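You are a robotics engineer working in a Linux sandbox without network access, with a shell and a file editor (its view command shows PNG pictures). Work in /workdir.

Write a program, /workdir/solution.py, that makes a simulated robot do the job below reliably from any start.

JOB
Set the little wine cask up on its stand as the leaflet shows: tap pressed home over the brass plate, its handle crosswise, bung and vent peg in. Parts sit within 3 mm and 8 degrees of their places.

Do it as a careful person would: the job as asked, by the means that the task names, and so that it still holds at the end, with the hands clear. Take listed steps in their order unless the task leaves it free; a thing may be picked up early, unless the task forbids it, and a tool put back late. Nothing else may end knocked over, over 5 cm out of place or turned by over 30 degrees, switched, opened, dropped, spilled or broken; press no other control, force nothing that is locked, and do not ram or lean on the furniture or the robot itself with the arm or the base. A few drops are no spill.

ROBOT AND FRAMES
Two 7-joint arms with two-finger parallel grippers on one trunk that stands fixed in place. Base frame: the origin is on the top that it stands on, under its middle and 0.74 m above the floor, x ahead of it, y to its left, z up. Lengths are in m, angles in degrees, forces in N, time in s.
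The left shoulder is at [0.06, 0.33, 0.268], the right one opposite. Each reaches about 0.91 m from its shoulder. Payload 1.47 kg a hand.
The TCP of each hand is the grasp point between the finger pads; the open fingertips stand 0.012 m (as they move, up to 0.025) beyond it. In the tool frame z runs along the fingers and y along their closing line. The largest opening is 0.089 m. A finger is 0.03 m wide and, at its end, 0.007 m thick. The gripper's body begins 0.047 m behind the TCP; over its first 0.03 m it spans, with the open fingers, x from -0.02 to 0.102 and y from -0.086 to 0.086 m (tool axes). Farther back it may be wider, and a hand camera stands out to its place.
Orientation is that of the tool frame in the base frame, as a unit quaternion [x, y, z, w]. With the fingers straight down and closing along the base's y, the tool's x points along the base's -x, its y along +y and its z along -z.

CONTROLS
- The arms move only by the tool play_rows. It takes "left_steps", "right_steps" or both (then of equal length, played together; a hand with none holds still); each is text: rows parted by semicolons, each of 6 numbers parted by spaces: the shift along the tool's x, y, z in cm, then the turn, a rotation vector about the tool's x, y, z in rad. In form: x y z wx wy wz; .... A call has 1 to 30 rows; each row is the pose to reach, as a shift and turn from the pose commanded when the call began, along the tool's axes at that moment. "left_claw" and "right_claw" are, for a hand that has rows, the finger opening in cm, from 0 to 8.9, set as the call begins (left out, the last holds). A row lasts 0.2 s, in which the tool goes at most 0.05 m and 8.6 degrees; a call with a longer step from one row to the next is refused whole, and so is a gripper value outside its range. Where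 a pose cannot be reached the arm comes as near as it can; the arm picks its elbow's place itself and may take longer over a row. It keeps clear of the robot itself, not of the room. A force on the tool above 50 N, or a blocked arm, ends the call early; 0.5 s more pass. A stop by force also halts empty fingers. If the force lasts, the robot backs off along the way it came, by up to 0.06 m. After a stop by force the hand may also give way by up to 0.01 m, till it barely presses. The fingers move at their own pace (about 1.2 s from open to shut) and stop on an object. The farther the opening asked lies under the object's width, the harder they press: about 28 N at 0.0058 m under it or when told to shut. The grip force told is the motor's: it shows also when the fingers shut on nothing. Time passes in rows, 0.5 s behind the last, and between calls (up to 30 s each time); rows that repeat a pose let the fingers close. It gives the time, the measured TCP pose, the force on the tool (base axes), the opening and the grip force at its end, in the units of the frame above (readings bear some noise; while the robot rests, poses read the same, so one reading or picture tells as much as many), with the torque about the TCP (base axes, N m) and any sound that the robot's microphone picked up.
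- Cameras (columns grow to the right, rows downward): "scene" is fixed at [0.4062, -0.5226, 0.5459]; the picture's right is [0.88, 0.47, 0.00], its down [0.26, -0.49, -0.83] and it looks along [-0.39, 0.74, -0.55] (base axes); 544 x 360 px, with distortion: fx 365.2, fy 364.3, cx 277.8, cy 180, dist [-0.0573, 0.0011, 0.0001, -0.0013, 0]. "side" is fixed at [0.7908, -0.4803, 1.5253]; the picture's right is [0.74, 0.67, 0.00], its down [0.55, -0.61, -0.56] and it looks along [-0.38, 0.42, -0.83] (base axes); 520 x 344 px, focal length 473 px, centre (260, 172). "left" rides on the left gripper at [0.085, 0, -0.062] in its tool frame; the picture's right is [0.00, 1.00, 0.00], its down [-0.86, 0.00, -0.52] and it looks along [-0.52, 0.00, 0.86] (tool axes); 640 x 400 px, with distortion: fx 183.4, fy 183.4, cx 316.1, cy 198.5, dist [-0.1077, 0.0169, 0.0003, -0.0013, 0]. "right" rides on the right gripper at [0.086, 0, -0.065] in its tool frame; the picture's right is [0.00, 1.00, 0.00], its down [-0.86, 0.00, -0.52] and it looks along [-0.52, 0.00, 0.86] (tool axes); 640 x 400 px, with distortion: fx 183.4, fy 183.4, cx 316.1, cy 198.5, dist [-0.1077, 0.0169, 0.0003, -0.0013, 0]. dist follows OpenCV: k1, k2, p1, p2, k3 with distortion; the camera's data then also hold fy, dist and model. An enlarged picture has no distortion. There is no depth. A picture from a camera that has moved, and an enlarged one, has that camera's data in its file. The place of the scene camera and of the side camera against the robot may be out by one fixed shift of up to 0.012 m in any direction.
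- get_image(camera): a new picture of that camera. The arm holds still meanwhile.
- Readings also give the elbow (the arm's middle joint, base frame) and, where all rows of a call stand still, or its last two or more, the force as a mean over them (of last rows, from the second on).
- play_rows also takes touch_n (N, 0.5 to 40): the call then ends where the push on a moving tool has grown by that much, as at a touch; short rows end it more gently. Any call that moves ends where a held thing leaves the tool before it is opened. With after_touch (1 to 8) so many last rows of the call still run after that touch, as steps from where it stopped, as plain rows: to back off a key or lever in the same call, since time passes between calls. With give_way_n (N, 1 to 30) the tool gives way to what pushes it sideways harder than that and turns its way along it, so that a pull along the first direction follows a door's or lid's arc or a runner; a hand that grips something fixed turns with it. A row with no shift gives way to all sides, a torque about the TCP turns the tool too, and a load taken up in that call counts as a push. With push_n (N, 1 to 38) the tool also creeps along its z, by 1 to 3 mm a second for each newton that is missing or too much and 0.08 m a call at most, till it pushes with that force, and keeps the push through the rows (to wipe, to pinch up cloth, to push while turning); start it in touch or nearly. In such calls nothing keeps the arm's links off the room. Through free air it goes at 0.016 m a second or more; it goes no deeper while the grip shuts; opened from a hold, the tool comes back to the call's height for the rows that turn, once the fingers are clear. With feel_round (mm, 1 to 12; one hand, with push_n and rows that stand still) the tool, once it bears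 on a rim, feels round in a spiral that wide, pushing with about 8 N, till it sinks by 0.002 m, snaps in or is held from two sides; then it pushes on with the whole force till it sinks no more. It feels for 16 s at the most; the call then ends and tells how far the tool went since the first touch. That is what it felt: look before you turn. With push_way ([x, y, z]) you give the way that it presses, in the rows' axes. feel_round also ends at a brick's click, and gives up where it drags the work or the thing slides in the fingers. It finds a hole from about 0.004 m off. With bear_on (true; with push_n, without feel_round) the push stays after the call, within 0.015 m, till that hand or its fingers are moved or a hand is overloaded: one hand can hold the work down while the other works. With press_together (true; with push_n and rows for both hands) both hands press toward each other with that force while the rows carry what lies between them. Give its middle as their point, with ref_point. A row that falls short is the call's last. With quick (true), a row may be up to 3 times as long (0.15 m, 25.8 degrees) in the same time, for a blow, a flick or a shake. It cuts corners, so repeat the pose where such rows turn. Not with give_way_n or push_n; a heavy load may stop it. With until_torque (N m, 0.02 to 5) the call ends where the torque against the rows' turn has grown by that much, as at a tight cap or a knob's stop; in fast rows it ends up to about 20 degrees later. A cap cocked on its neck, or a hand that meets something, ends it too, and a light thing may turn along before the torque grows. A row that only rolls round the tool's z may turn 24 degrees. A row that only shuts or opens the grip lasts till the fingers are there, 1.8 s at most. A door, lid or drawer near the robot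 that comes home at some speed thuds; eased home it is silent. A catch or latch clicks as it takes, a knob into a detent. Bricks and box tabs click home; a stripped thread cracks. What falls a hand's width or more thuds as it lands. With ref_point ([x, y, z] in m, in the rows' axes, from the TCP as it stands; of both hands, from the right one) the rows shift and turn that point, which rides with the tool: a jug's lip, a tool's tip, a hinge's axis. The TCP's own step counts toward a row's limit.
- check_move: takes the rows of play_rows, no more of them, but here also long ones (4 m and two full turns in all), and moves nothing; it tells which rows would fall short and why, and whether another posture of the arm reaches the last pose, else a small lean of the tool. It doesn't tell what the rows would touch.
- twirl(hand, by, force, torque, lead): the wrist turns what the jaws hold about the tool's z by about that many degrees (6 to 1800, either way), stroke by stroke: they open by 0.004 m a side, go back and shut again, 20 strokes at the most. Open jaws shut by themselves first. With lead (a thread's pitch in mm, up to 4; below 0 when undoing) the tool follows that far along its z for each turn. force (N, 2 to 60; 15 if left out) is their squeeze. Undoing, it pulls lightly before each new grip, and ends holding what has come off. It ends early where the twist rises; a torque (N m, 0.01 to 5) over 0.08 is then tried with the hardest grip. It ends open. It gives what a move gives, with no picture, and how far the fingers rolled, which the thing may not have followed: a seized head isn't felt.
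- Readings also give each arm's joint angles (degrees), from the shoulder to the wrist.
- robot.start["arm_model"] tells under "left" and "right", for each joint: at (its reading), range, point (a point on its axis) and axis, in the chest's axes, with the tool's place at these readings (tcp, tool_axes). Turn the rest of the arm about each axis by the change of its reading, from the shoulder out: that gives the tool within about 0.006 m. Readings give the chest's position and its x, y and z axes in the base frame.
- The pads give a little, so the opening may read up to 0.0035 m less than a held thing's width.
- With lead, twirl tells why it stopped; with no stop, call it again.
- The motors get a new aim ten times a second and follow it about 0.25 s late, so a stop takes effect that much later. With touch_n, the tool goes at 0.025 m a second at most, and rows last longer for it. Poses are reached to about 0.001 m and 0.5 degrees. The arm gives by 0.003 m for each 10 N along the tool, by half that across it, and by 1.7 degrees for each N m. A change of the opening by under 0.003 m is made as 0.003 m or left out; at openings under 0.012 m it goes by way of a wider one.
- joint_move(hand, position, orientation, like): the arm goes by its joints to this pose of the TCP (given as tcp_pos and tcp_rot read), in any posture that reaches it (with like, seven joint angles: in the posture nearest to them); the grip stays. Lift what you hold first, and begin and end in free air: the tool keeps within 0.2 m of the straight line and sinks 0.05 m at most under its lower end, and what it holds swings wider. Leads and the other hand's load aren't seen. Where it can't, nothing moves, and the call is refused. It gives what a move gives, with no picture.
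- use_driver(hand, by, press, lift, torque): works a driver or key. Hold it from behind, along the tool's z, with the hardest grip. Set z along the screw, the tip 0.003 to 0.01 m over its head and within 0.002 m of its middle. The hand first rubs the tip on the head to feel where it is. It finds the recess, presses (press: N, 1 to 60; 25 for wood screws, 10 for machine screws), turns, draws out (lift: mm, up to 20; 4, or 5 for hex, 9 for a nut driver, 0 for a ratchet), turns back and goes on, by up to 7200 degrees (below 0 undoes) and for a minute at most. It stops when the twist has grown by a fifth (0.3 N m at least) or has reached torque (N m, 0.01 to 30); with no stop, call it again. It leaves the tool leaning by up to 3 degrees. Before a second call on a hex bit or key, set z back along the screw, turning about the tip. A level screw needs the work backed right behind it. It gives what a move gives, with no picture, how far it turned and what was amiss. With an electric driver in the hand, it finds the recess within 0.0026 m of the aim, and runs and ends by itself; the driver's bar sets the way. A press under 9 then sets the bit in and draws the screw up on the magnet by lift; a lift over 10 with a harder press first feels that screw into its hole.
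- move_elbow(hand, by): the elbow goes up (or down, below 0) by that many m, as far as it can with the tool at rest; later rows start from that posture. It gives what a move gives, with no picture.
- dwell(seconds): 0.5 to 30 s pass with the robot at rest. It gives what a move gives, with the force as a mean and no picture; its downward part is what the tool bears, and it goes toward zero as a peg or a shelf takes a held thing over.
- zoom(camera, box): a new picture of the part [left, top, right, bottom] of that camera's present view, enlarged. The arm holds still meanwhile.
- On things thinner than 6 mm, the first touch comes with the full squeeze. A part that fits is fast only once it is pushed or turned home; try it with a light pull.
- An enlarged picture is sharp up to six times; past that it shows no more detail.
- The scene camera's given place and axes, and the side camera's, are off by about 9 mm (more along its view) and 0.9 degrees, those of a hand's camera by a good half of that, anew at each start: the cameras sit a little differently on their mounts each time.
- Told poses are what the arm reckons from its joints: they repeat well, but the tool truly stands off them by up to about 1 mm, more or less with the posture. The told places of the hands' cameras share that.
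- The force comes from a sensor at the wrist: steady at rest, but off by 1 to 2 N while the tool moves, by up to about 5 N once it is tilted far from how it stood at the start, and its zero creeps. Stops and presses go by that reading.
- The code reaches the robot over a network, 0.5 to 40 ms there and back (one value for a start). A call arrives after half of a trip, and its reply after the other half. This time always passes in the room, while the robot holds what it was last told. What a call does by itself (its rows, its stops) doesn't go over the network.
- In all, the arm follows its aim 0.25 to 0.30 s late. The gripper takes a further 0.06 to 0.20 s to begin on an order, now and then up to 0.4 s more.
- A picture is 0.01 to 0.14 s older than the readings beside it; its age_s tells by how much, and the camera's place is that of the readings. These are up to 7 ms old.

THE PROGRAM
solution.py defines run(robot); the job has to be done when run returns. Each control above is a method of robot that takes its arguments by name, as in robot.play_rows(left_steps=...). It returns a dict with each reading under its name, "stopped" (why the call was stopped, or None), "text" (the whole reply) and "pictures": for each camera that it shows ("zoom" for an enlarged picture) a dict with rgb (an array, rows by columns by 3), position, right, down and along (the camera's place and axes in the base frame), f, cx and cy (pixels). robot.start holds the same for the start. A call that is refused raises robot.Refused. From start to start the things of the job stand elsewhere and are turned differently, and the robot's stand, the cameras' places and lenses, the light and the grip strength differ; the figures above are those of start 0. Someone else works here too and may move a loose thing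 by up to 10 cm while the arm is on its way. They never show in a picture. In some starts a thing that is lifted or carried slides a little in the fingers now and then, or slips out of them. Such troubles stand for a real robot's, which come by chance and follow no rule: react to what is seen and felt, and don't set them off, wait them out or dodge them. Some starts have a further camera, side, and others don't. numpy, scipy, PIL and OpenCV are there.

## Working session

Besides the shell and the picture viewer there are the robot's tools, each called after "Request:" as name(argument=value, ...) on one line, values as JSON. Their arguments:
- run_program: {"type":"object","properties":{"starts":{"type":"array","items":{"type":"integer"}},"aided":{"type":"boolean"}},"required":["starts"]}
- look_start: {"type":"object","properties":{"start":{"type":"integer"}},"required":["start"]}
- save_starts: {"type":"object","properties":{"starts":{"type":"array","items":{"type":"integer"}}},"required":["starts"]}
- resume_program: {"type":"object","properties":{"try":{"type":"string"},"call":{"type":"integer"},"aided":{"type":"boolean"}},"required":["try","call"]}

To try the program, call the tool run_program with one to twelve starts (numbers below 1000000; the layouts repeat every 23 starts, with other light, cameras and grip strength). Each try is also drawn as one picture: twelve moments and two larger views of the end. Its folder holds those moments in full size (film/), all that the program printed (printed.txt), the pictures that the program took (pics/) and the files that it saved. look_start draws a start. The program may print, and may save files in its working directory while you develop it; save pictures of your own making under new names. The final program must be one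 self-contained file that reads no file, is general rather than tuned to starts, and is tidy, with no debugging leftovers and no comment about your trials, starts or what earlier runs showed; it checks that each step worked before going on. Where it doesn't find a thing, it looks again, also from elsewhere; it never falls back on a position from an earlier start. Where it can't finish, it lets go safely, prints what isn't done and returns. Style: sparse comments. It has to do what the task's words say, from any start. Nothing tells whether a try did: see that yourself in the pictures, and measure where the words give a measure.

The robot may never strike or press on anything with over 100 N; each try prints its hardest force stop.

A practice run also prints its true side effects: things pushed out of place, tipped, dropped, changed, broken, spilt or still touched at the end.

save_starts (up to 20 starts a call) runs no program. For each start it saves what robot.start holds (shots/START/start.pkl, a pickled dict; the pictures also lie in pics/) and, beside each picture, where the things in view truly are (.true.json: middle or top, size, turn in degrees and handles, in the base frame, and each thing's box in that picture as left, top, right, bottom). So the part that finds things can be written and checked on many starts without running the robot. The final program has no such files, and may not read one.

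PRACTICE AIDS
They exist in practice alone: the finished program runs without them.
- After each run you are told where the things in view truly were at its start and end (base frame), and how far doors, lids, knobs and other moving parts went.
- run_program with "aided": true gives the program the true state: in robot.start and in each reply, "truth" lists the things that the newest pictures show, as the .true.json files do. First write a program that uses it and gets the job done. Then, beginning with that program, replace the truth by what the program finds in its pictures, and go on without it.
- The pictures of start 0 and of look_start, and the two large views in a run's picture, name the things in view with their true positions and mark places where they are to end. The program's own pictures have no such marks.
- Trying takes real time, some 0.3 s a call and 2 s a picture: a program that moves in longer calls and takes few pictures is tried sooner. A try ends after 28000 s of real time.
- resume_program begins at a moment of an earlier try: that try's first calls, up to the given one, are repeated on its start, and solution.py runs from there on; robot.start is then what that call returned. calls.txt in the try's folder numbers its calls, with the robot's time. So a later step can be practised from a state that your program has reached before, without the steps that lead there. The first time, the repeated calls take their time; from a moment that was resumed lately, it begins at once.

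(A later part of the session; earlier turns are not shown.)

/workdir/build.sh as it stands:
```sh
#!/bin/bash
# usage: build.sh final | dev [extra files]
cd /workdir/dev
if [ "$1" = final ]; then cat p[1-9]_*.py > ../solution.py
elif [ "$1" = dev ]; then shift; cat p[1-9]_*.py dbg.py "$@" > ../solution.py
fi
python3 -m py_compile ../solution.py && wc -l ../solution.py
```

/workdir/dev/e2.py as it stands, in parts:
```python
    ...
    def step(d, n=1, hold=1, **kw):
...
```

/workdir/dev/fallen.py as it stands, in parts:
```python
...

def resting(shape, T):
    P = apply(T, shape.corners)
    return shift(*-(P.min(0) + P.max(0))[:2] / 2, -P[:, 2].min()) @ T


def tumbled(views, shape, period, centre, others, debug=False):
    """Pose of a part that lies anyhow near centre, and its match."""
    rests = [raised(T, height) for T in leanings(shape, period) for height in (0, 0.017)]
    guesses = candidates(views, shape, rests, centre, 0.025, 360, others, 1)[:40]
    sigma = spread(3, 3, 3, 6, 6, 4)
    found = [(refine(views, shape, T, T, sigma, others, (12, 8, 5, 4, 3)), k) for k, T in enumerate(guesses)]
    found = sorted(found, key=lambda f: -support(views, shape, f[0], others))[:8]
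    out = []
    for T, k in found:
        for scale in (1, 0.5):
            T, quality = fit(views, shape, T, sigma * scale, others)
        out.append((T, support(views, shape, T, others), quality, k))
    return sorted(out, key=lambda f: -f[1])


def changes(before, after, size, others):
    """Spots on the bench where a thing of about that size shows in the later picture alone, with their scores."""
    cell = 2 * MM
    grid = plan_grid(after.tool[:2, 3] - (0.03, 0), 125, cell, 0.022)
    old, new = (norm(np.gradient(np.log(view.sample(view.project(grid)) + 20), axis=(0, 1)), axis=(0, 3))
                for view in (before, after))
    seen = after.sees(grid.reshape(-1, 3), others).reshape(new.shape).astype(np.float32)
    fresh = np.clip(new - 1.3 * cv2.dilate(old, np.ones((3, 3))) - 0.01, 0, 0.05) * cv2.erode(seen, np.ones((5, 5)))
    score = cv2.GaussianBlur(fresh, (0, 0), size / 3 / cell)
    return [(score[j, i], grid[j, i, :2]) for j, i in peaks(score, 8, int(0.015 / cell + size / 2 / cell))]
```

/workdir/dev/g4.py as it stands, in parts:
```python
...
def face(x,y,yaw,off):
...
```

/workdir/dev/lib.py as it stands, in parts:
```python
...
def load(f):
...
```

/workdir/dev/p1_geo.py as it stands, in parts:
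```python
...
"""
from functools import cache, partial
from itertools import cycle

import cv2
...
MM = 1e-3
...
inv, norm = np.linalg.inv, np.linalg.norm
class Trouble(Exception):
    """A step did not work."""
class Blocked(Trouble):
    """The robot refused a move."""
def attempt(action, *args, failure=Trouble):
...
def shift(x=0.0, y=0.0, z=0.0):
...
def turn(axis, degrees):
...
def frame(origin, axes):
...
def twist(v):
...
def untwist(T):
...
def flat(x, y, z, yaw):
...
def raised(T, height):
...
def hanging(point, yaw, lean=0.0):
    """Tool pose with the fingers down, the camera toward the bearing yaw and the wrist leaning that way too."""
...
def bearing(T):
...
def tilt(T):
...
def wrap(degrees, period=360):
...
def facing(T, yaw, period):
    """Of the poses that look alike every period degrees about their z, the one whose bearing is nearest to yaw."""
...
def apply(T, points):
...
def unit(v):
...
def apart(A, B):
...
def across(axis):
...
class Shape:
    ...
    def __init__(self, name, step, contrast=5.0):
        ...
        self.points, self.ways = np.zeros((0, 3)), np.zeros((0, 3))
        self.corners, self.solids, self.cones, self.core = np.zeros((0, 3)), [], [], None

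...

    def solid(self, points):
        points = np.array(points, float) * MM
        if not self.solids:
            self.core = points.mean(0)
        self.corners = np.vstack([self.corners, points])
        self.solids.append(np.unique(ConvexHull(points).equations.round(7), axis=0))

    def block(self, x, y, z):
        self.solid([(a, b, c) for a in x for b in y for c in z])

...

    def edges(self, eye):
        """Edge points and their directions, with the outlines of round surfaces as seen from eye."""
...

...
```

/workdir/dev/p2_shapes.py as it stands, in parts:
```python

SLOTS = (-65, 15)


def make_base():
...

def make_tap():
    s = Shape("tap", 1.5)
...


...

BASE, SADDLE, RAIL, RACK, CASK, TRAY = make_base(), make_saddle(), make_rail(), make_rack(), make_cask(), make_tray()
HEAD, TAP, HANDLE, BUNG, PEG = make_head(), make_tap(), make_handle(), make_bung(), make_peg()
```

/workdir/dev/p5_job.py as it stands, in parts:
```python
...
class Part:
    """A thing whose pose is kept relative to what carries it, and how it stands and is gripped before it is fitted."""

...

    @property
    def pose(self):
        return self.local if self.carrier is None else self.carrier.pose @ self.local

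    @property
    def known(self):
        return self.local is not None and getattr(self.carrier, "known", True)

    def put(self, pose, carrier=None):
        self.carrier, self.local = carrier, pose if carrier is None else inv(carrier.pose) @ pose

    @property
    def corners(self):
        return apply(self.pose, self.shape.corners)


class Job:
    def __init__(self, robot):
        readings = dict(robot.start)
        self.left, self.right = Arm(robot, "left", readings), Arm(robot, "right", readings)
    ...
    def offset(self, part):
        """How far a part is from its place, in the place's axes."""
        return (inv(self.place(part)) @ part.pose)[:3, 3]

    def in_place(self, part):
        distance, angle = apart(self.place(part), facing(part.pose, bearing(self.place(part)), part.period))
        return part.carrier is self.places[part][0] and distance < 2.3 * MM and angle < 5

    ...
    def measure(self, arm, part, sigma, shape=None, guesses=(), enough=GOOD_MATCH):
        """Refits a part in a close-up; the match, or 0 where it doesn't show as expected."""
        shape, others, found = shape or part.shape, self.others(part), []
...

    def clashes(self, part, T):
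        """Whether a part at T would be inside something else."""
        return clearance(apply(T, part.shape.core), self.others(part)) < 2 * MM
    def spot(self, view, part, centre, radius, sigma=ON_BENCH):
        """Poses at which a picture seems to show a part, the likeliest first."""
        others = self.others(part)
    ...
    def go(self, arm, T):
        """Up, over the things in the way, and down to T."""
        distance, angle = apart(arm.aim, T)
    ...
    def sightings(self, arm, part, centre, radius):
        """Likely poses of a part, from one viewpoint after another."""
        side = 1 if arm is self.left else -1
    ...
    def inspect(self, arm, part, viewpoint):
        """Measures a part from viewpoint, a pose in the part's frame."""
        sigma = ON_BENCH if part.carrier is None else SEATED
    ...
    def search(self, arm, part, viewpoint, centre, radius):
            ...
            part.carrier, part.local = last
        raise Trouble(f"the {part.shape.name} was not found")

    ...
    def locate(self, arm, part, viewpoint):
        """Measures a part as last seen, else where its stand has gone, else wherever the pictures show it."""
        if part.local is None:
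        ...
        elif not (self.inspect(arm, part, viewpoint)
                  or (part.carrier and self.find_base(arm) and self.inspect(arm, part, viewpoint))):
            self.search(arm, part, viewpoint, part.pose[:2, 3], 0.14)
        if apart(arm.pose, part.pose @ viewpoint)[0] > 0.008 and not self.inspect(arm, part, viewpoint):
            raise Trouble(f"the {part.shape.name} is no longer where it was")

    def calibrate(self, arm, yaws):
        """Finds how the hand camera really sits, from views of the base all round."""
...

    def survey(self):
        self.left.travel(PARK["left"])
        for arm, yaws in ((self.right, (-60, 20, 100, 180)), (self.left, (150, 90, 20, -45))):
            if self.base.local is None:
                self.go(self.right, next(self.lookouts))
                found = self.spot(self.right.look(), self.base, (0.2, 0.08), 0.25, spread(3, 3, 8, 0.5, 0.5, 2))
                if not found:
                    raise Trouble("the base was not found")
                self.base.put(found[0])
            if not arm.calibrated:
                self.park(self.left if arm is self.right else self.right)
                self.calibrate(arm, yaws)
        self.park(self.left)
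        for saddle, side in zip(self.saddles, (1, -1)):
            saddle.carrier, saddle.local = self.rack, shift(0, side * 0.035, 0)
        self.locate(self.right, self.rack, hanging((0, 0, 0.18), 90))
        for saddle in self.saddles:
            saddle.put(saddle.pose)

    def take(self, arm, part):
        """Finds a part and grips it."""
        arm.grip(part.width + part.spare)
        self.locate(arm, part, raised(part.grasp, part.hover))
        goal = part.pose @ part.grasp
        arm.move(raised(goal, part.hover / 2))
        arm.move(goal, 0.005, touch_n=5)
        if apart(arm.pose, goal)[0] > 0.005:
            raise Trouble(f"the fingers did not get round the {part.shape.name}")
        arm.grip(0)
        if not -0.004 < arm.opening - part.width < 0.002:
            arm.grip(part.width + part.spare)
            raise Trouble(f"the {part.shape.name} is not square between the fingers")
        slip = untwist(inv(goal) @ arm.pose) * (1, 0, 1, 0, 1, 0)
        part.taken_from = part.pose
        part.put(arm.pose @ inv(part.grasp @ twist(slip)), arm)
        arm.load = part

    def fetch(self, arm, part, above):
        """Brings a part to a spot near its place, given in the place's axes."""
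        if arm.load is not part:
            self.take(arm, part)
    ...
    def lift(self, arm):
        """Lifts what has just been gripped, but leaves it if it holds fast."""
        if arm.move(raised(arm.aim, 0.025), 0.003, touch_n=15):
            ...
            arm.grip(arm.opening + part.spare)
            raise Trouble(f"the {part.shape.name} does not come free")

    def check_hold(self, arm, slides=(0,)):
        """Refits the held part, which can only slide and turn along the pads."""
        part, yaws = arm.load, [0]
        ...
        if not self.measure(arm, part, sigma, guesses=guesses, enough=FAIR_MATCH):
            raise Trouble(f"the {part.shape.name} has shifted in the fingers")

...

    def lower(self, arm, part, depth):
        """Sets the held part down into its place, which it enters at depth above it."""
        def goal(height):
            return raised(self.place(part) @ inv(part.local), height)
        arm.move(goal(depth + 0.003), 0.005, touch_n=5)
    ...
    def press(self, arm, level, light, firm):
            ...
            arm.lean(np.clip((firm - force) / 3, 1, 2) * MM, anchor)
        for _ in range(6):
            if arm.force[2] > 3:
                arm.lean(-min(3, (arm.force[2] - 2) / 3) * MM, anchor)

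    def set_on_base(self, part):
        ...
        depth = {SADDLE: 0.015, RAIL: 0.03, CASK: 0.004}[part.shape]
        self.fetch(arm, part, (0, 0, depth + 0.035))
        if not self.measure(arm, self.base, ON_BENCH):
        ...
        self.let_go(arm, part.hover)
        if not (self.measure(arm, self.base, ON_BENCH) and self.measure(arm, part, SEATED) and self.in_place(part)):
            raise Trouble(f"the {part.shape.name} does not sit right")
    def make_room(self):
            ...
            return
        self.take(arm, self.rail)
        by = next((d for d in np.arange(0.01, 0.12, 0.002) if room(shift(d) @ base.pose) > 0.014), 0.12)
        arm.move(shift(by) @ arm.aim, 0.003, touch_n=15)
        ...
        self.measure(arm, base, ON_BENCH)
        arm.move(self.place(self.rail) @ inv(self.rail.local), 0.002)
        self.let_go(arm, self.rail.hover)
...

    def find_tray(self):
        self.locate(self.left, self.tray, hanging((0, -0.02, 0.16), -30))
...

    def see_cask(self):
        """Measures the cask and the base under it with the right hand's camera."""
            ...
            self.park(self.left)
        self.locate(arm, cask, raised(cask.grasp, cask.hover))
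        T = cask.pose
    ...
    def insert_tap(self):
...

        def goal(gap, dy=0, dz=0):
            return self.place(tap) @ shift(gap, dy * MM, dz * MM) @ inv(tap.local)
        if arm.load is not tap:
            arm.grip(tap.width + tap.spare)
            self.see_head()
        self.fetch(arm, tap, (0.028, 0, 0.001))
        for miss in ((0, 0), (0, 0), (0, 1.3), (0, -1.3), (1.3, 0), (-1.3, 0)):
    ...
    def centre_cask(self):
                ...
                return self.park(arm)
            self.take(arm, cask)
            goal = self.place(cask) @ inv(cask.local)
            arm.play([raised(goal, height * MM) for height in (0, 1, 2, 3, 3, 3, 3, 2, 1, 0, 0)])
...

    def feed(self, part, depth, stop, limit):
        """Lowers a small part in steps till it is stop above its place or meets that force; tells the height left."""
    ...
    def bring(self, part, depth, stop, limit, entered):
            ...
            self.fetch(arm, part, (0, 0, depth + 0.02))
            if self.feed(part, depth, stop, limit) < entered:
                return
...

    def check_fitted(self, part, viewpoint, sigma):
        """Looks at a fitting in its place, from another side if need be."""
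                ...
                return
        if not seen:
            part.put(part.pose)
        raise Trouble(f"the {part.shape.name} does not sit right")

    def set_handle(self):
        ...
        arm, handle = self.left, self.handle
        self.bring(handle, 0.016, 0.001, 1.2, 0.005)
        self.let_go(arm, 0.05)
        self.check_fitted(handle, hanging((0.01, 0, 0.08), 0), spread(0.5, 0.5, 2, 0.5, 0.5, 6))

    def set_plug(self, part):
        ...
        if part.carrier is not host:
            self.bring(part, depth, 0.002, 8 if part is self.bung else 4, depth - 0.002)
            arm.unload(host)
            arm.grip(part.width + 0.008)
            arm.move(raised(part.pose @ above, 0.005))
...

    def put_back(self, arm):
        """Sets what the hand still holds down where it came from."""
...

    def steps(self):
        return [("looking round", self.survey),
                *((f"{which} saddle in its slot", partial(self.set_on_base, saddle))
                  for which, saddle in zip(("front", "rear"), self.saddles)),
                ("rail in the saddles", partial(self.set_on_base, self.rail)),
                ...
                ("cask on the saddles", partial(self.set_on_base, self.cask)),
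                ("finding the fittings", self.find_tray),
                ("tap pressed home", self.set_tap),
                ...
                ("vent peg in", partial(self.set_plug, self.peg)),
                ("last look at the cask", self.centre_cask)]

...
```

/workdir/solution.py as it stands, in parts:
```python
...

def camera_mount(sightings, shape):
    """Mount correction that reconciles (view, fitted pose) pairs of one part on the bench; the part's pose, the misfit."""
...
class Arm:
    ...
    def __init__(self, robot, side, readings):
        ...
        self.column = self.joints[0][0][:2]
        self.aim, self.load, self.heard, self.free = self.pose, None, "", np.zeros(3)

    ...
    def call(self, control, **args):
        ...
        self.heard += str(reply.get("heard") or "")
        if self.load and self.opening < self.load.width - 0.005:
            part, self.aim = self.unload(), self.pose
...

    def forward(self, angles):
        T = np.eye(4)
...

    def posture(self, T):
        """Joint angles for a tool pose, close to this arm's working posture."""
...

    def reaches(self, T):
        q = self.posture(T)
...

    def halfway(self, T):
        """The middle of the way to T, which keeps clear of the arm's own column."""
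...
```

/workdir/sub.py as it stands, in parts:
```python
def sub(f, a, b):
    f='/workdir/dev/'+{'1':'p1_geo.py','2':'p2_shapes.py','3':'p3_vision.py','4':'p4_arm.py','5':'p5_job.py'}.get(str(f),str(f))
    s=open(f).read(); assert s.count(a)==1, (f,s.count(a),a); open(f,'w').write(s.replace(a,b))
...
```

```bash
cd /workdir
python3 - <<'E'
import re
s=open('sub.py').read().replace("'5':'p5_job.py'","'5':'p5_bench.py','6':'p6_recovery.py','7':'p7_job.py'")
open('sub.py','w').write(s)
E
python3 - <<'E'
from sub import *
sub(1,"""from functools import cache, partial
from itertools import cycle
""","""from functools import cache, cached_property, partial
from itertools import cycle, islice, product
from typing import NamedTuple
""")
sub(1,"self.corners, self.solids, self.cones, self.core = np.zeros((0, 3)), [], [], None",
      "self.corners, self.hulls, self.solids, self.cones = np.zeros((0, 3)), [], [], []")
between(1,"    def solid(self, points):","    def block(",'''    def solid(self, points):
        hull = ConvexHull(np.array(points, float) * MM)
        self.corners = np.vstack([self.corners, hull.points])
        self.hulls.append(hull)
        self.solids.append(np.unique(hull.equations.round(7), axis=0))

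''')
sub(1,'''    def edges(self, eye):''','''    @property
    def core(self):
        return self.hulls[0].points.mean(0)

    @property
    def middle(self):
        return (self.corners.min(0) + self.corners.max(0)) / 2

    @property
    def size(self):
        return np.ptp(self.corners, axis=0).max()

    @cached_property
    def skin(self):
        """Points along the edges of the solids."""
        pairs = [hull.points[face[[k - 1, k]]] for hull in self.hulls for face in hull.simplices for k in range(3)]
        return np.unique(np.vstack([np.linspace(a, b, 2 + int(norm(b - a) / 0.007)) for a, b in pairs]).round(4), axis=0)

    def edges(self, eye):''')
s=open('/workdir/dev/p1_geo.py').read()
open('/workdir/dev/p1_geo.py','w').write(s+'''

def gap(shape, T, things):
    """About how far a shape at T stays from the bench and from the (shape, pose) pairs."""
    points = apply(T, shape.skin)
    theirs = np.vstack([apply(pose, other.skin) for other, pose in things])
    return min(points[:, 2].min(), clearance(points, things).min(), clearance(theirs, [(shape, T)]).min())
''')
sub(2,"SLOTS = (-65, 15)\n","SLOTS = (-65, 15)\nTRAY_HOLES = ((-80, 5.5), (-25, 5.3), (30, 8.5), (80, 3.1))\n")
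sub(2,'''def make_tap():''','''def make_hole(x, radius):
    s = Shape("tray hole", radius / 7)
    s.ring((x, 0, 18), Z, radius)
    s.corners = s.points
    return s


def make_chock():
    s = Shape("chock", 5)
    for ends in ((-46, -34), (34, 46)):
        s.block(ends, (-46, 46), (0, 27))
        s.block((-34, 34), ends, (0, 12))
    return s


def make_surroundings():
    """The robot's columns and trunk, with the room that the arms leave them, and the space where the leaflet stands."""
    s = Shape("surroundings", 50)
    for y in (-330, 330):
        s.turned((60, y, 0), Z, [(0, 74), (330, 74)])
    s.turned((10, -5, 0), Z, [(0, 70), (140, 70)])
    s.turned((25, -5, 0), unit(Z - 0.18 * X), [(0, 45), (500, 45)])
    s.solid([(x, y, z) for y in (-400, 700) for x, z in ((-75, 0), (-300, 0), (-150, 280), (-300, 280))])
    return s


def make_tap():''')
sub(2,'''BASE, SADDLE, RAIL,''','''@cache
def make_hand(opening):
    s = make_gripper(opening)
    s.solid([(x, y, z) for y in (-25, 25) for x, z in ((40, -45), (106, -45), (106, -90), (55, -190), (40, -190))])
    return s


BASE, SADDLE, RAIL,''')
s=open('/workdir/dev/p2_shapes.py').read()
open('/workdir/dev/p2_shapes.py','w').write(s+'''CHOCK, SURROUNDINGS = make_chock(), make_surroundings()


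class Grip(NamedTuple):
    """The tool's pose in a part's frame, the part's width there, and the opening before and after."""
    pose: np.ndarray
    width: float
    opening: float


def pinch(point, axis, width, spare=12):
    """Two faces to hold a part by, as a grip that is yet to be turned about its closing line and set to a depth."""
    u, w = across(axis)
    return Grip(frame(np.array(point) * MM, [w, axis, u]), width * MM, (width + spare) * MM)


PINCHES = {
    SADDLE: [pinch((x, 0, 42), X, 39.2, 4.5) for x in (-26.4, 26.4)] + [pinch((0, 0, 8), X, 50)]
    + [pinch((x, 0, z), Y, 12) for x in (-32, 32) for z in (28, 45)],
    RAIL: [pinch((x, 0, 12), Y, 12) for x in (-50, -22, 0, 22, 50)] + [pinch((x, 0, 10), Z, 20) for x in (-22, 0, 22)],
    CASK: [pinch((0, 0, 64), X, 54, 16)] + [pinch((x, 0, 64), Y, 21.2) for x in (-24.5, 24.5)],
    TAP: [pinch((-20, 0, 0), X, 58, 8), pinch((0, 0, 2), Y, 18, 10), pinch((0, 0, 2), X, 18, 10),
          pinch((-34, 0, 0), Y, 18, 10), pinch((-34, 0, 0), Z, 18, 10), pinch((0, 0, -21), X, 10, 10)],
    HANDLE: [pinch((0, 0, 15), Y, 30, 8), pinch((0, 0, 13), X, 8, 10), pinch((0, 0, 2), Z, 36, 8)],
    BUNG: [pinch((0, 0, 7), Y, 26, 8)],
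    PEG: [pinch((0, 0, 10), Y, 13, 8)]}
''')
sub(2,'''pinch((0, 0, 2), Y, 18, 10), pinch((0, 0, 2), X, 18, 10),
''','''pinch((0, 0, 2), Y, 18, 10), pinch((0, 0, -21), X, 10, 10),
''')
sub(2,''', pinch((-34, 0, 0), Z, 18, 10), pinch((0, 0, -21), X, 10, 10)],''',''', pinch((-34, 0, 0), Z, 18, 10)],''')

sub(3,'''def camera_mount(''','''def resting(shape, T):
    """The part, turned by T, on the bench with its middle over the origin."""
    return shift(*-apply(T, shape.middle)[:2], -apply(T, shape.corners)[:, 2].min()) @ T


def leanings(shape, period):
    """The part on the bench, tilted every way; of tilts that look alike, only one."""
    for pitch in range(0, 181, 15):
        count = max(1, round(np.sin(np.radians(pitch)) * period / 15))
        for yaw in np.arange(count) * period / count:
            yield resting(shape, turn(X, pitch) @ turn(Z, yaw))


def tumbled(views, shape, period, spot, radius, others, guesses):
    """Pose of a part that lies anyhow near spot, on something about as high, or as one of the guesses; its match."""
    rests = [raised(T, max(spot[2], 0.014) + dz) for T in leanings(shape, period) for dz in (-0.013, 0.003)]
    sigma = spread(3, 3, 3, 6, 6, 4)
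    found = [refine(views, shape, T, T, sigma, others, (12, 8, 5, 4, 3))
             for T in guesses + candidates(views, shape, rests, spot, radius, 360, others, 1)[:60]]
    for scale, count in ((1, 8), (0.5, 4), (0.3, 1)):
        found = sorted(found, key=lambda T: -support(views, shape, T, others))[:count]
        found = [fit(views, shape, T, sigma * scale, others)[0] for T in found]
    return found[0], match(views, shape, found[0], others)


def changes(before, after, size, others):
    """Spots on the bench where a thing of about that size shows in the later picture alone, each after its score."""
    cell = 2 * MM
    grid = plan_grid(after.tool[:2, 3] - (0.03, 0), 125, cell, 0.022)
    old, new = (norm(np.gradient(np.log(view.sample(view.project(grid)) + 20), axis=(0, 1)), axis=(0, 3))
                for view in (before, after))
    seen = after.sees(grid.reshape(-1, 3), others).reshape(new.shape).astype(np.float32)
    fresh = np.clip(new - 1.3 * cv2.dilate(old, np.ones((3, 3))) - 0.01, 0, 0.05) * cv2.erode(seen, np.ones((5, 5)))
    score = cv2.GaussianBlur(fresh, (0, 0), size / 3 / cell)
    return [(score[j, i], grid[j, i] * (1, 1, 0)) for j, i in peaks(score, 8, int((0.015 + size / 2) / cell))]


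def camera_mount(''')

sub(4,'self.aim, self.load, self.heard, self.free = self.pose, None, "", np.zeros(3)','self.aim, self.heard, self.free = self.pose, "", np.zeros(3)\n        self.load = self.hold = None')
between(4,"        if self.load and self.opening <","    def forward(",'''        if self.load and self.opening < self.hold.width - 0.005:
            part, self.aim = self.unload(), self.pose
            part.lost = True
            raise Trouble(f"the {part.shape.name} left the fingers")
        return reply

    def unload(self, onto=None):
        part, self.load = self.load, None
        part.put(part.pose, onto)
        return part

    def release(self, onto=None):
        self.unload(onto)
        self.grip(self.hold.opening)

    def carrying(self, T):
        """The tool's pose that brings the held part to T."""
        return T @ inv(self.load.local)

''')
between(4,"    def forward(","    def posture(",'''    def chain(self, angles):
        """How the link behind each joint has moved from the model's posture."""
        T = np.eye(4)
        for (point, axis), angle in zip(self.joints, angles - self.zero):
            T = T @ shift(*point) @ turn(axis, angle) @ shift(*-point)
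            yield T

    def forward(self, angles):
        return list(self.chain(angles))[-1] @ self.home

''')
between(4,"    def reaches(","    def halfway(",'''    def reaches(self, T, things):
        """Whether the tool can be at T with forearm and wrist clear of the bench and the things."""
        q = self.posture(T)
        elbow, wrist, _, flange = [apply(link, point) for link, (point, _) in zip(self.chain(q), self.joints)][3:]
        limb = np.linspace([elbow, flange], wrist, 8)
        distance, angle = apart(T, self.forward(q))
        return (distance < MM and angle < 0.3 and min(np.minimum(q - self.limits[0], self.limits[1] - q)) > 2
                and limb[..., 2].min() > 0.07 and clearance(limb, things).min() > 0.055)

''')
E
git -C /workdir status >/dev/null 2>&1; mv dev/p5_job.py dev/old_p5_job.txt
cat > dev/p5_bench.py <<'E'


ON_BENCH = spread(2, 2, 0.4, 0.2, 0.2, 2)
SEATED = spread(1.5, 1.5, 1.5, 1.5, 1.5, 1.5)
PARK = {"left": hanging((0.3, 0.6, 0.25), 90), "right": hanging((0.33, -0.15, 0.25), 0)}
FAIR_MATCH, GOOD_MATCH, SURE_MATCH = 0.45, 0.6, 0.7


class Part:
    """A thing whose pose is kept relative to what carries it, and how it stands and is gripped before it is fitted."""

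    def __init__(self, shape, arm, period=180, rest=np.eye(4), grip=None, hover=0.07, yaw=90):
        self.shape, self.arm, self.period, self.rest, self.yaw = shape, arm, period, rest, yaw
        self.grip, self.hover = grip, hover
        self.carrier = self.local = self.taken_from = None
        self.lost = False

    @property
    def pose(self):
        return self.local if self.carrier is None else self.carrier.pose @ self.local

    @property
    def known(self):
        return self.local is not None and not self.lost and getattr(self.carrier, "known", True)

    def put(self, pose, carrier=None):
        self.carrier, self.local = carrier, pose if carrier is None else inv(carrier.pose) @ pose

    @property
    def corners(self):
        return apply(self.pose, self.shape.corners)

    @property
    def viewpoint(self):
        return raised(self.grip.pose, self.hover)


class Bench:
    """What stands where, and the looks, moves and grips that all steps use."""

    def __init__(self, robot):
        readings = dict(robot.start)
        left, right = self.left, self.right = Arm(robot, "left", readings), Arm(robot, "right", readings)
        self.base, self.rack, self.tray = Part(BASE, right, 360), Part(RACK, right, yaw=-90), Part(TRAY, left)
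        self.saddles = [Part(SADDLE, right, grip=Grip(hanging((0, 0, 0.042), 0, -12), 0.012, 0.032), yaw=-90)
                        for _ in SLOTS]
        self.rail = Part(RAIL, right, grip=Grip(hanging((0, 0, 0.029), 0, 8), 0.012, 0.026), hover=0.1)
        self.cask = Part(CASK, right, 180, shift(0, 0, 0.058), Grip(hanging((0, 0, 0.077), -90), 0.054, 0.078), 0.06)
        self.tap = Part(TAP, left, 360, shift(0, 0, 0.0305) @ turn(Y, 2),
                        Grip(hanging((0, 0, -0.006), -10, 14) @ shift(0.005, 0, -0.025), 0.018, 0.029), 0.05)
        self.handle, self.bung, self.peg = (
            Part(shape, left, period, shift(0, 0, 0.018),
                 Grip(hanging((0, 0, 0.0025 + fingertip(width)), 0), width, width + 0.012))
            for shape, period, width in ((HANDLE, 180, 0.03), (BUNG, 1, 0.026), (PEG, 1, 0.013)))
        self.holes = dict(zip((self.tap, self.handle, self.bung, self.peg), TRAY_HOLES))
        self.parts = [self.base, self.rack, self.tray, *self.saddles, self.rail, self.cask, *self.holes]
        self.fixtures = [(SURROUNDINGS, np.eye(4))]
        self.regions = {self.rack: (0.18, -0.1), self.rail: (0.25, -0.08), self.cask: (0.1, 0.13), self.tray: (0.2, 0.45)}
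        front, rear = self.saddles
        self.places = {front: (self.base, flat(SLOTS[1] * MM, 0, 0.005, -90)),
                       rear: (self.base, flat(SLOTS[0] * MM, 0, 0.005, -90)),
                       self.rail: (self.base, shift(-0.025, 0, 0.027)),
                       self.cask: (self.base, shift(-0.025, 0, 0.104)),
                       self.tap: (self.cask, shift(0.096, 0, -0.02)),
                       self.handle: (self.tap, shift(0, 0, 0.012)),
                       self.bung: (self.cask, shift(0, 0, 0.052)),
                       self.peg: (self.bung, shift(0, 0, 0.012))}

    def host(self, part):
        return self.places[part][0]

    def place(self, part):
        return self.host(part).pose @ self.places[part][1]

    def offset(self, part):
        """How far a part is from its place, in the place's axes."""
        return (inv(self.place(part)) @ part.pose)[:3, 3]

    def at_place(self, part):
        distance, angle = apart(self.place(part), facing(part.pose, bearing(self.place(part)), part.period))
        return distance < 2.3 * MM and angle < 5

    def fitted(self, part):
        return part.carrier is self.host(part) and self.at_place(part)

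    def others(self, part):
        return [(p.shape, p.pose) for p in self.parts if p is not part and p.known]

    def clashes(self, part, T):
        """Whether a part at T would be inside something else."""
        return clearance(apply(T, part.shape.core), self.others(part)) < 2 * MM

    def measure(self, arm, part, sigma, shape=None, guesses=(), enough=GOOD_MATCH):
        """Refits a part in a close-up; the match, or 0 where it doesn't show as expected."""
        shape, others, found = shape or part.shape, self.others(part), []
        view = arm.close_up(apply(part.pose, shape.corners), 0.004 + 2 * max(sigma[:3]))
        for scale in (1, 2.5):
            found += [fit([view], shape, T, sigma * scale, others) for T in guesses or [part.pose]]
            T, quality = max(found, key=lambda f: support([view], shape, f[0], others))
            if quality >= GOOD_MATCH:
                break
        if quality < enough:
            return 0
        part.put(T, part.carrier)
        return quality

    def spot(self, view, part, centre, radius, sigma=ON_BENCH):
        """Poses at which a picture seems to show a part, the likeliest first."""
        others = self.others(part)
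        found = [fit([view], part.shape, T, sigma, others)
                 for T in candidates([view], part.shape, [part.rest], centre, radius, max(part.period, 15), others, 4)]
        return [facing(T, part.yaw, part.period) for T, quality in found
                if quality > FAIR_MATCH and not self.clashes(part, T)]

    def go(self, arm, T):
        """Up, over the things in the way, and down to T."""
        distance, angle = apart(arm.aim, T)
        if distance < 0.012 and angle < 5:
            return arm.move(T, 0.006)
        if self.base.known and gap(make_hand(round(arm.opening, 3)), T, self.others(arm.load)) < -3 * MM:
            raise Blocked(f"something is in the {arm.side} hand's way")
        way = np.linspace([arm.pose[:2, 3], T[:2, 3]], arm.halfway(T)[:2], 15).reshape(-1, 2)
        below = max(0.025, arm.pose[2, 3] - arm.load.corners[:, 2].min()) if arm.load else 0.025
        height = max(below + 0.03, 0.22 * any(part.lost for part in self.parts))
        for part in self.parts:
            if part.known and not any(p is arm.load for p in (part, part.carrier)):
                P = part.corners
                aside = norm(P[:, None, :2] - way, axis=2).min(1)
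                height = max(height, *(P[:, 2] + np.where(aside < 0.1, below + 0.02, np.where(aside < 0.15, -0.02, -1))))
        if arm.pose[2, 3] < height - 0.003:
            arm.rise(height - arm.pose[2, 3])
        arm.travel(raised(T, max(0, height - T[2, 3])))
        if height > T[2, 3]:
            arm.move(T)

    def park(self, arm):
        if apart(arm.pose, PARK[arm.side])[0] > 0.01:
            self.go(arm, PARK[arm.side])

    def make_way(self, arm):
        self.park(self.left if arm is self.right else self.right)

    def sightings(self, part, centre, radius):
        """Likely poses of a part, from one viewpoint after another."""
        arm, side = part.arm, 1 if part.arm is self.left else -1
        for dx, dy, yaw in ((0, 0, 0), (0, 0.04, 60), (0.04, -0.05, -50), (0.03, 0.08, 10)):
            spot = np.clip(centre[0] + dx, 0.2 if centre[1] > 0.2 else 0.14, 0.33), centre[1] + side * dy, 0.23
            if attempt(self.go, arm, hanging(spot, yaw if arm is self.right else 60 + yaw / 2)):
                yield from self.spot(arm.look(), part, centre, radius)[:2]

    def inspect(self, part, viewpoint):
        """Measures a part from viewpoint, a pose in the part's frame."""
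        sigma = ON_BENCH if part.carrier is None else SEATED
        return attempt(self.go, part.arm, part.pose @ viewpoint) and self.measure(part.arm, part, sigma)

    def search(self, part, viewpoint, centre, radius):
        """Looks round for a part that stands on the bench as it should."""
        last = part.carrier, part.local
        for guess in self.sightings(part, centre, radius):
            part.put(guess)
            if (self.inspect(part, viewpoint) and self.inspect(part, viewpoint) >= SURE_MATCH
                    and not self.clashes(part, part.pose)):
                return
            part.carrier, part.local = last
        part.lost = part.known and part in self.places
        raise Trouble(f"the {part.shape.name} was not found")

    def find_base(self):
        self.locate(self.base, hanging((-0.025, 0, 0.26), -90))
        return True

    def locate(self, part, viewpoint):
        """Measures a part as last seen, else where its stand has gone, else wherever the pictures show it."""
        if part.local is None:
            self.search(part, viewpoint, self.regions[part], 0.2)
        elif not (self.inspect(part, viewpoint)
                  or (part.carrier is self.base and self.find_base() and self.inspect(part, viewpoint))):
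            self.search(part, viewpoint, part.pose[:2, 3], 0.14)
        if apart(part.arm.pose, part.pose @ viewpoint)[0] > 0.008 and not self.inspect(part, viewpoint):
            raise Trouble(f"the {part.shape.name} is no longer where it was")

    def seize(self, arm, part, grip):
        """Goes on from a viewpoint close by and grips a part."""
        goal = part.pose @ grip.pose
        arm.move(shift(*(arm.aim - goal)[:3, 3] / 2) @ goal)
        arm.move(goal, 0.005, touch_n=5)
        if apart(arm.pose, goal)[0] < 0.005:
            arm.grip(0)
        if not -0.004 < arm.opening - grip.width < 0.002:
            part.put(part.pose)
            part.lost = True
            arm.grip(grip.opening)
            raise Trouble(f"the fingers did not close square on the {part.shape.name}")
        slip = untwist(inv(goal) @ arm.pose) * (1, 0, 1, 0, 1, 0)
        part.taken_from = part.pose
        part.put(arm.pose @ inv(grip.pose @ twist(slip)), arm)
        arm.load, arm.hold = part, grip

    def take(self, part):
        part.arm.grip(part.grip.opening)
        self.locate(part, part.viewpoint)
        self.seize(part.arm, part, part.grip)

    def lift(self, arm):
        """Lifts what has just been gripped, but leaves it if it holds fast."""
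        part = arm.load
        if arm.move(raised(arm.aim, 0.025), 0.003, touch_n=15):
            arm.release()
            part.lost = True
            raise Trouble(f"the {part.shape.name} does not come free")

    def check_hold(self, arm, slides=(0,)):
        """Refits the held part, which can only slide and turn along the pads."""
        part, yaws = arm.load, [0]
        closing = abs(part.local[1, :3]) > 0.7
        sigma = spread(*np.where(closing, 0.3, (1, 1, 2.2)), *np.where(closing, 2, 0.4))
        if part is self.tap:
            sigma[5], yaws = np.radians(2), range(-12, 13, 4)
        guesses = [raised(part.pose, -slide) @ turn(Z, yaw) for slide in slides for yaw in yaws]
        if not self.measure(arm, part, sigma, guesses=guesses, enough=FAIR_MATCH):
            raise Trouble(f"the {part.shape.name} has shifted in the fingers")

    def ease_down(self, arm, T, heights, limit):
        """Lowers the held part by steps through these heights above T; tells whether it stayed under that force."""
        arm.play([arm.carrying(raised(T, heights[0] + 0.002))] * 3)
        arm.tare()
        for height in heights:
            arm.play([arm.carrying(raised(T, height))] * 3)
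            if arm.force[2] > limit:
                arm.nudge(Z * (arm.force[2] / 3 + 0.5) * MM)
                return False
        return True

    def put_back(self, arm):
        """Sets what the hand holds down where it came from."""
        part = arm.load
        if part:
            goal = arm.carrying(part.taken_from)
            self.go(arm, raised(goal, 0.04))
            arm.move(raised(goal, -0.002), 0.003, touch_n=4)
            arm.release()
            part.lost = True
            arm.move(arm.aim @ shift(0, 0, -0.05))
E
cat > dev/p6_recovery.py <<'E'


LOOKOUTS = (("right", (0.17, -0.12)), ("right", (0.19, 0.14)), ("left", (0.17, 0.52)))
YAWS = [turn(Z, yaw) for yaw in sorted(range(-150, 181, 30), key=abs)]
WAYS_TO_LIE = {SADDLE: (0, 90), RAIL: (90, 0), TAP: (0, 180), HANDLE: (0, 90), BUNG: (90,), PEG: (90,)}


class Recovery:
    """Finds a part that has fallen, and turns it over by as many grips as it takes till its usual grip fits again."""

    def __init__(self, bench):
        self.bench, self.before, self.random = bench, [], np.random.default_rng(0)

    def overview(self):
        bench, views = self.bench, []
        for side, spot in LOOKOUTS:
            arm = getattr(bench, side)
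            bench.make_way(arm)
            arm.grip(0)
            bench.go(arm, hanging((*spot, 0.28), 0))
            views.append(arm.look())
        return views

    def obstacles(self, part):
        return self.bench.others(part) + self.bench.fixtures

    def spots(self, part, radius):
        """Where to look: straight under where the part last was, then wherever the bench has changed."""
        last, others = apply(part.pose, part.shape.middle), self.bench.others(part)
        plumb = last - np.arange(0, last[2], 0.002)[:, None] * Z
        yield np.r_[last[:2], plumb[clearance(plumb, others) < 0, 2].max(initial=0)]
        found = [c for pair in zip(self.before, self.overview()) for c in changes(*pair, part.shape.size, others)]
        tried = []
        for _, spot in sorted(found, key=lambda c: -c[0] * np.exp(-norm((c[1] - last)[:2]) / 0.2)):
            if all(norm(spot - other) > radius for other in tried):
                tried.append(spot)
                yield spot

    def close_ups(self, part, spot, radius):
        """Pictures of a spot from nearly above, each from another side."""
        bench, size = self.bench, part.shape.size
        arm = bench.left if spot[1] > 0.3 else bench.right
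        bench.make_way(arm)
        arm.grip(0.06)
        box = spot + np.array(list(product((-1, 1), (-1, 1), (0, 0.5)))) * (radius + size / 2)
        obstacles, eyes = self.obstacles(part), []
        for back, rise, yaw in product((0.03, -0.02, -0.07, -0.12), (0, 0.08), (0, 90, -90, 45, -45, 135, -135, 180)):
            T = hanging(spot + Z * (0.11 + 0.7 * size + rise), yaw) @ shift(-back, 0, 0)
            eye = (T @ arm.rig)[:3, 3]
            if (all(norm((eye - other)[:2]) > 0.07 for other in eyes) and gap(make_hand(0.06), T, obstacles) > 0.005
                    and clearance(np.linspace(spot + Z * 0.025, eye, 40), bench.others(part)).min() > 0
                    and arm.reaches(T, obstacles) and attempt(bench.go, arm, T)):
                eyes.append(eye)
                yield arm.close_up(box, 0)

    def find(self, part):
        bench, shape = self.bench, part.shape
        others, wide = bench.others(part), 0.025 + 0.35 * shape.size
        for spot in islice(self.spots(part, wide), 8):
            guesses = [T for T in (part.pose, part.taken_from, bench.place(part))
                       if T is not None and norm(apply(T, shape.middle)[:2] - spot[:2]) < wide]
            for radius, enough in ((wide, FAIR_MATCH), (0.015 + 0.1 * shape.size, GOOD_MATCH)):
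                views = list(islice(self.close_ups(part, spot, radius), 3))
                T, quality = tumbled(views, shape, part.period, spot, radius, others, guesses) if views else (None, 0)
                if quality < enough or bench.clashes(part, T):
                    break
                spot, guesses = np.r_[apply(T, shape.middle)[:2], apply(T, shape.corners)[:, 2].min()], [T]
            else:
                # The ends of the cask look alike from above; it is taken to have turned the shorter way.
                return part.put(facing(T, bearing(part.pose), 180) if part is bench.cask else T)
        raise Trouble(f"the {shape.name} has fallen and was not found")

    def twins(self, part, T):
        """The poses that put a part into the same space as T."""
        return [T @ turn(Z, yaw) for yaw in range(0, 360, 360 if part is self.bench.cask else max(part.period, 5))]

    def can_grip(self, arm, part, T, grip, way_in):
        """Whether the hand has room for a grip on the part at T, also along way_in, a shift in the part's frame."""
        obstacles, tool = self.obstacles(part), T @ grip.pose
        return (all(gap(make_hand(grip.opening), T @ shift(*way_in * k) @ grip.pose, obstacles) > 0.5 * MM
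                    for k in (0, 0.3, 1)) and arm.reaches(tool, obstacles))

    def ready(self, part, T):
        return tilt(T) < 45 and self.can_grip(part.arm, part, T, part.grip, Z * part.hover)

    def free_spots(self, part):
        grid = np.array(list(product(self.bench.rack.pose[0, 3] + np.arange(0.03, 0.16, 0.02),
                                     np.arange(-0.24, 0.6, 0.02), [0])))
        grid = grid[clearance(grid + Z * 0.005, self.obstacles(part)) > part.shape.size / 2 + 0.02]
        spots = []
        for spot in sorted(grid, key=lambda p: norm(p - part.pose[:3, 3])):
            if all(norm(spot - other) > 0.06 for other in spots):
                spots.append(spot)
        return [shift(*spot) for spot in spots[:6]]

    def stations(self, part):
        """Groups of poses to set a part down in, those with less left to do first."""
        bench, shape = self.bench, part.shape
        if part is bench.cask:
            yield from ([bench.place(part) @ turn(X, roll)] for roll in (0, 35, -35, 70, -70))
            return
        spots = self.free_spots(part)
        if part in bench.holes:
            hole = bench.tray.pose @ shift(bench.holes[part][0] * MM, 0, -0.5 * shape.corners[:, 2].min())
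            upright = [hole @ yaw @ part.rest for yaw in YAWS]
        else:
            upright = [spot @ yaw for spot in spots for yaw in YAWS]
        yield [T for T in upright if any(self.ready(part, twin) for twin in self.twins(part, T))]
        for way in WAYS_TO_LIE[shape]:
            lying = resting(shape, turn(Z, 90) @ turn(X, 90) @ turn(Z, way))
            yield [spot @ yaw @ lying for yaw in YAWS for spot in spots]

    def grips(self, part, station):
        """Poses of the part, each with a grip that stays above the bench there and at station; the surest first."""
        found = []
        for T, faces in product(self.twins(part, part.pose), PINCHES[part.shape]):
            hand = make_hand(faces.opening).corners + Z * (fingertip(faces.width) - fingertip(faces.opening))
            for angle, side in product(range(0, 360, 5), (0, 180)):
                G = faces.pose @ turn(Y, angle) @ turn(Z, side)
                leans = 180 - tilt(T @ G), 180 - tilt(station @ G)
                for aside, depth in product((0, -6, 6, -9, 9, -12, 12), (14, 9, 6, 4.5, 3)) if max(leans) < 78 else ():
                    pose = G @ shift(aside * MM, 0, depth * MM - fingertip(faces.width))
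                    if all(apply(P @ pose, hand)[:, 2].min() > 1.2 * MM for P in (T, station)):
                        cost = (0.08 * leans[0] + 0.03 * leans[1] + 30 * abs((T @ G)[2, 1]) - min(15 - abs(aside), depth)
                                + self.random.normal(0, 0.2))
                        found.append((cost, T, faces._replace(pose=pose)))
        return [f[1:] for f in sorted(found, key=lambda f: f[0])]

    def plans(self, part):
        """Arm, pose of the part, grip and station for each way to bring a part nearer to its usual grip."""
        bench, itself = self.bench, [(part.shape, shift(0, 0, 1))]
        for stations in filter(None, self.stations(part)):
            grips = self.grips(part, stations[0])
            for arm in sorted((bench.left, bench.right), key=lambda a: a is not part.arm):
                for T, grip in grips:
                    way_out = -0.05 * grip.pose[:3, 2]
                    if (gap(make_hand(grip.opening), raised(grip.pose, 1), itself) > 0.5 * MM
                            and self.can_grip(arm, part, T, grip, way_out)):
                        yield from islice(((arm, T, grip, station) for station in stations
                                           if self.can_grip(arm, part, station, grip, way_out)), 1)

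    def pick_up(self, part):
        """Grips and lifts a part by the first plan that the robot goes along with; tells the arm and the station."""
        bench = self.bench
        for arm, T, grip, station in islice(self.plans(part), 12):
            bench.make_way(arm)
            arm.grip(grip.opening)
            before = T @ grip.pose @ shift(0, 0, -0.05)
            if attempt(bench.go, arm, before) and apart(arm.pose, before)[0] < 0.003:
                part.put(T)
                if not bench.measure(arm, part, SEATED * 0.6, enough=FAIR_MATCH):
                    raise Trouble(f"the {part.shape.name} is no longer where it was")
                arm.move(part.pose @ grip.pose @ shift(0, 0, -0.05))
                bench.seize(arm, part, grip)
                bench.lift(arm)
                return arm, station
        raise Trouble(f"no grip was found for the {part.shape.name} as it lies")

    def refit(self, arm, swings=(0,)):
        """Measures the held part, which may have swung about the pinch."""
        part, pivot = arm.load, arm.pose @ shift(0, 0, fingertip(arm.opening) - 0.006)
        closing = abs(part.local[1, :3]) > 0.7
        guesses = [pivot @ turn(Y, swing) @ inv(pivot) @ part.pose for swing in swings]
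        sigma = spread(*np.where(closing, 0.4, 1.5), *np.where(closing, 3, 1))
        self.bench.measure(arm, part, sigma, guesses=guesses, enough=FAIR_MATCH)

    def set_down(self, arm, station):
        bench, part = self.bench, arm.load
        bench.go(arm, arm.carrying(raised(station, 0.03)))
        self.refit(arm, range(-30, 31, 10))
        arm.move(arm.carrying(raised(station, 0.016)), 0.005, touch_n=4)
        self.refit(arm)
        if part in bench.holes and tilt(station) < 10:
            x, radius = bench.holes[part]
            local = inv(bench.tray.pose) @ station
            bench.measure(arm, bench.tray, spread(1, 1), make_hole(x, radius))
            heights = np.linspace(-0.5 * part.shape.corners[:, 2].min() + MM, 0, 7)
            for miss in ((0, 0), (1, 0), (-1, 0), (0, 1), (0, -1), (0, 0)):
                if bench.ease_down(arm, bench.tray.pose @ shift(*np.array(miss) * MM) @ local, heights, 1.2):
                    break
                arm.rise(0.005)
                self.refit(arm)
        else:
            bench.ease_down(arm, station, np.arange(0.006, -0.002, -0.0015), 1.2)
        arm.release()
        arm.move(arm.aim @ shift(0, 0, -0.05), 0.008)

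    def set_up(self, part):
        bench = self.bench
        for _ in range(5):
            self.find(part)
            in_hole = part is bench.tap and norm(bench.offset(part)) < 0.008
            if bench.host(part).known and (in_hole or bench.at_place(part)):
                part.put(part.pose, bench.host(part))
                break
            usable = [T for T in self.twins(part, part.pose) if self.ready(part, T)]
            if usable:
                part.put(min(usable, key=lambda T: abs(wrap(bearing(T) - part.yaw))))
                bench.make_way(part.arm)
                bench.go(part.arm, part.pose @ part.viewpoint)
                break
            self.set_down(*self.pick_up(part))
        else:
            raise Trouble(f"the {part.shape.name} could not be stood up")
        part.lost = False
E
python3 - <<'E'
s=open('/workdir/dev/old_p5_job.txt').read()
cal=s[s.index("    def calibrate("):s.index("    def survey(")]
rest=s[s.index("    def lower("):]
new='''

class Job(Bench):
    """The leaflet's steps; each can be begun again from wherever an earlier go at it stopped."""

    def __init__(self, robot):
        super().__init__(robot)
        self.recovery, self.tap_home = Recovery(self), False
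        self.lookouts = cycle(hanging((0.16 + 0.03 * k, 0.02 * k, 0.22), 25 * k) for k in range(4))

'''+cal+'''    def survey(self):
        self.left.travel(PARK["left"])
        for arm, yaws in ((self.right, (-60, 20, 100, 180)), (self.left, (150, 90, 20, -45))):
            if self.base.local is None:
                self.go(self.right, next(self.lookouts))
                found = self.spot(self.right.look(), self.base, (0.2, 0.08), 0.25, spread(3, 3, 8, 0.5, 0.5, 2))
                if not found:
                    raise Trouble("the base was not found")
                self.base.put(found[0])
            if not arm.calibrated:
                self.make_way(arm)
                self.calibrate(arm, yaws)
        self.locate(self.tray, hanging((0, -0.02, 0.16), -30))
        for part, (x, _) in self.holes.items():
            part.put(self.tray.pose @ shift(x * MM, 0, 0) @ part.rest)
        self.park(self.left)
        for saddle, side in zip(self.saddles, (1, -1)):
            saddle.carrier, saddle.local = self.rack, shift(0, side * 0.035, 0)
        self.locate(self.rack, hanging((0, 0, 0.18), 90))
        for saddle in self.saddles:
            saddle.put(saddle.pose)
        for part in self.rail, self.cask:
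            self.locate(part, part.viewpoint)
        self.fixtures.append((CHOCK, self.cask.pose @ inv(self.cask.rest)))

    def note_bench(self):
        """Keeps pictures of the whole bench, against which a fallen part will show."""
        self.recovery.before = self.recovery.overview()
        self.park(self.left)

    def fetch(self, part, above):
        """Brings a part to a spot near its place, given in the place's axes."""
        arm = part.arm
        if arm.load is not part:
            self.take(part)
            self.lift(arm)
        self.go(arm, arm.carrying(self.place(part) @ shift(*above)))
        self.check_hold(arm, (0, 0.005, 0.01, 0.015))

    def let_go(self, arm, rise):
        arm.release(self.host(arm.load))
        arm.rise(rise)

'''+rest
open('/workdir/dev/p7_job.py','w').write(new)
from sub import *
sub(7,"return raised(self.place(part) @ inv(part.local), height)","return arm.carrying(raised(self.place(part), height))")
sub(7,"self.fetch(arm, part, (0, 0, depth + 0.035))","self.fetch(part, (0, 0, depth + 0.035))")
sub(7,"self.find_base(arm)","self.find_base()")
s=open('/workdir/dev/p7_job.py').read().replace("self.in_place(","self.fitted(").replace("self.places[part][0]","self.host(part)"); open('/workdir/dev/p7_job.py','w').write(s)
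sub(7,"self.take(arm, self.rail)","self.take(self.rail)")
sub(7,"@ base.pose) > 0.014), 0.12)","@ base.pose) > 0.018), 0.12)")
sub(7,"arm.move(self.place(self.rail) @ inv(self.rail.local), 0.002)","arm.move(arm.carrying(self.place(self.rail)), 0.002)")
between(7,"    def find_tray(","    def see_cask(","")
sub(7,"self.locate(arm, cask, raised(cask.grasp, cask.hover))","self.locate(cask, cask.viewpoint)")
sub(7,"return self.place(tap) @ shift(gap, dy * MM, dz * MM) @ inv(tap.local)","return arm.carrying(self.place(tap) @ shift(out, dy * MM, dz * MM))")
sub(7,"def goal(gap, dy=0, dz=0):","def goal(out, dy=0, dz=0):")
sub(7,"arm.grip(tap.width + tap.spare)","arm.grip(tap.grip.opening)")
sub(7,"self.fetch(arm, tap, (0.028, 0, 0.001))","self.fetch(tap, (0.028, 0, 0.001))")
sub(7,"self.take(arm, cask)","self.take(cask)")
sub(7,"goal = self.place(cask) @ inv(cask.local)","goal = arm.carrying(self.place(cask))")
between(7,"    def feed(","    def check_fitted(",'''    def feed(self, part, depth, stop, limit, entered):
        """Lowers a small part into its hole, till it is stop above its place or, below entered, meets that force."""
        arm = self.left
        for k in range(4):
            if arm.load is not part or k == 2:
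                self.see_host(part)
            self.fetch(part, (0, 0, depth + 0.02))
            arm.move(arm.carrying(raised(self.place(part), depth + 0.004)), 0.005)
            self.check_hold(arm)
            self.ease_down(arm, self.place(part), np.r_[np.arange(depth, stop + MM, -0.002), stop], limit)
            self.check_hold(arm)
            if self.offset(part)[2] < entered:
                return
            arm.move(arm.carrying(raised(self.place(part), depth + 0.006)), 0.003)
        raise Trouble(f"the {part.shape.name} did not enter its hole")

''')
sub(7,"""        if not seen:
            part.put(part.pose)
""","""        if not seen:
            part.put(part.pose)
            part.lost = True
""")
sub(7,"""        self.bring(handle, 0.016, 0.001, 1.2, 0.005)
        self.let_go(arm, 0.05)
""","""        if not self.fitted(handle):
            self.feed(handle, 0.016, 0.001, 1.2, 0.005)
            self.let_go(arm, 0.05)
""")
sub(7,"self.bring(part, depth","self.feed(part, depth")
sub(7,"arm.grip(part.width + 0.008)","arm.grip(part.grip.width + 0.008)")
between(7,"    def put_back(","    def steps(",'''    def recover(self, failures):
        """Sets fallen parts up again; a part that keeps failing is put down, to be gripped afresh."""
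        for arm in self.left, self.right:
            if arm.load and (arm.load.lost or failures in (2, 5)):
                self.put_back(arm)
        for part in self.parts:
            if part.lost:
                self.recovery.set_up(part)

''')
sub(7,'''("looking round", self.survey),
''','''("looking round", self.survey),
                ("a look over the bench", self.note_bench),
''')
sub(7,'("finding the fittings", self.find_tray)','("a second look over the bench", self.note_bench)')
sub(7,'("last look at the cask", self.centre_cask)]','("last look at the handle", self.set_handle),\n                ("last look at the cask", self.centre_cask)]')
sub(7,"""        for _ in range(6):
            try:
                step()""","""        for failures in range(7):
            try:
                job.recover(failures)
                step()""")
E
grep -n "inv(.*local)\|\.width\|\.spare\|\.grasp" dev/p7_job.py; ./build.sh final; python3 -m pyflakes solution.py 2>&1 | head
```

```text
307:            arm.grip(part.grip.width + 0.008)
1745 ../solution.py
python3.13: No module named pyflakes
```

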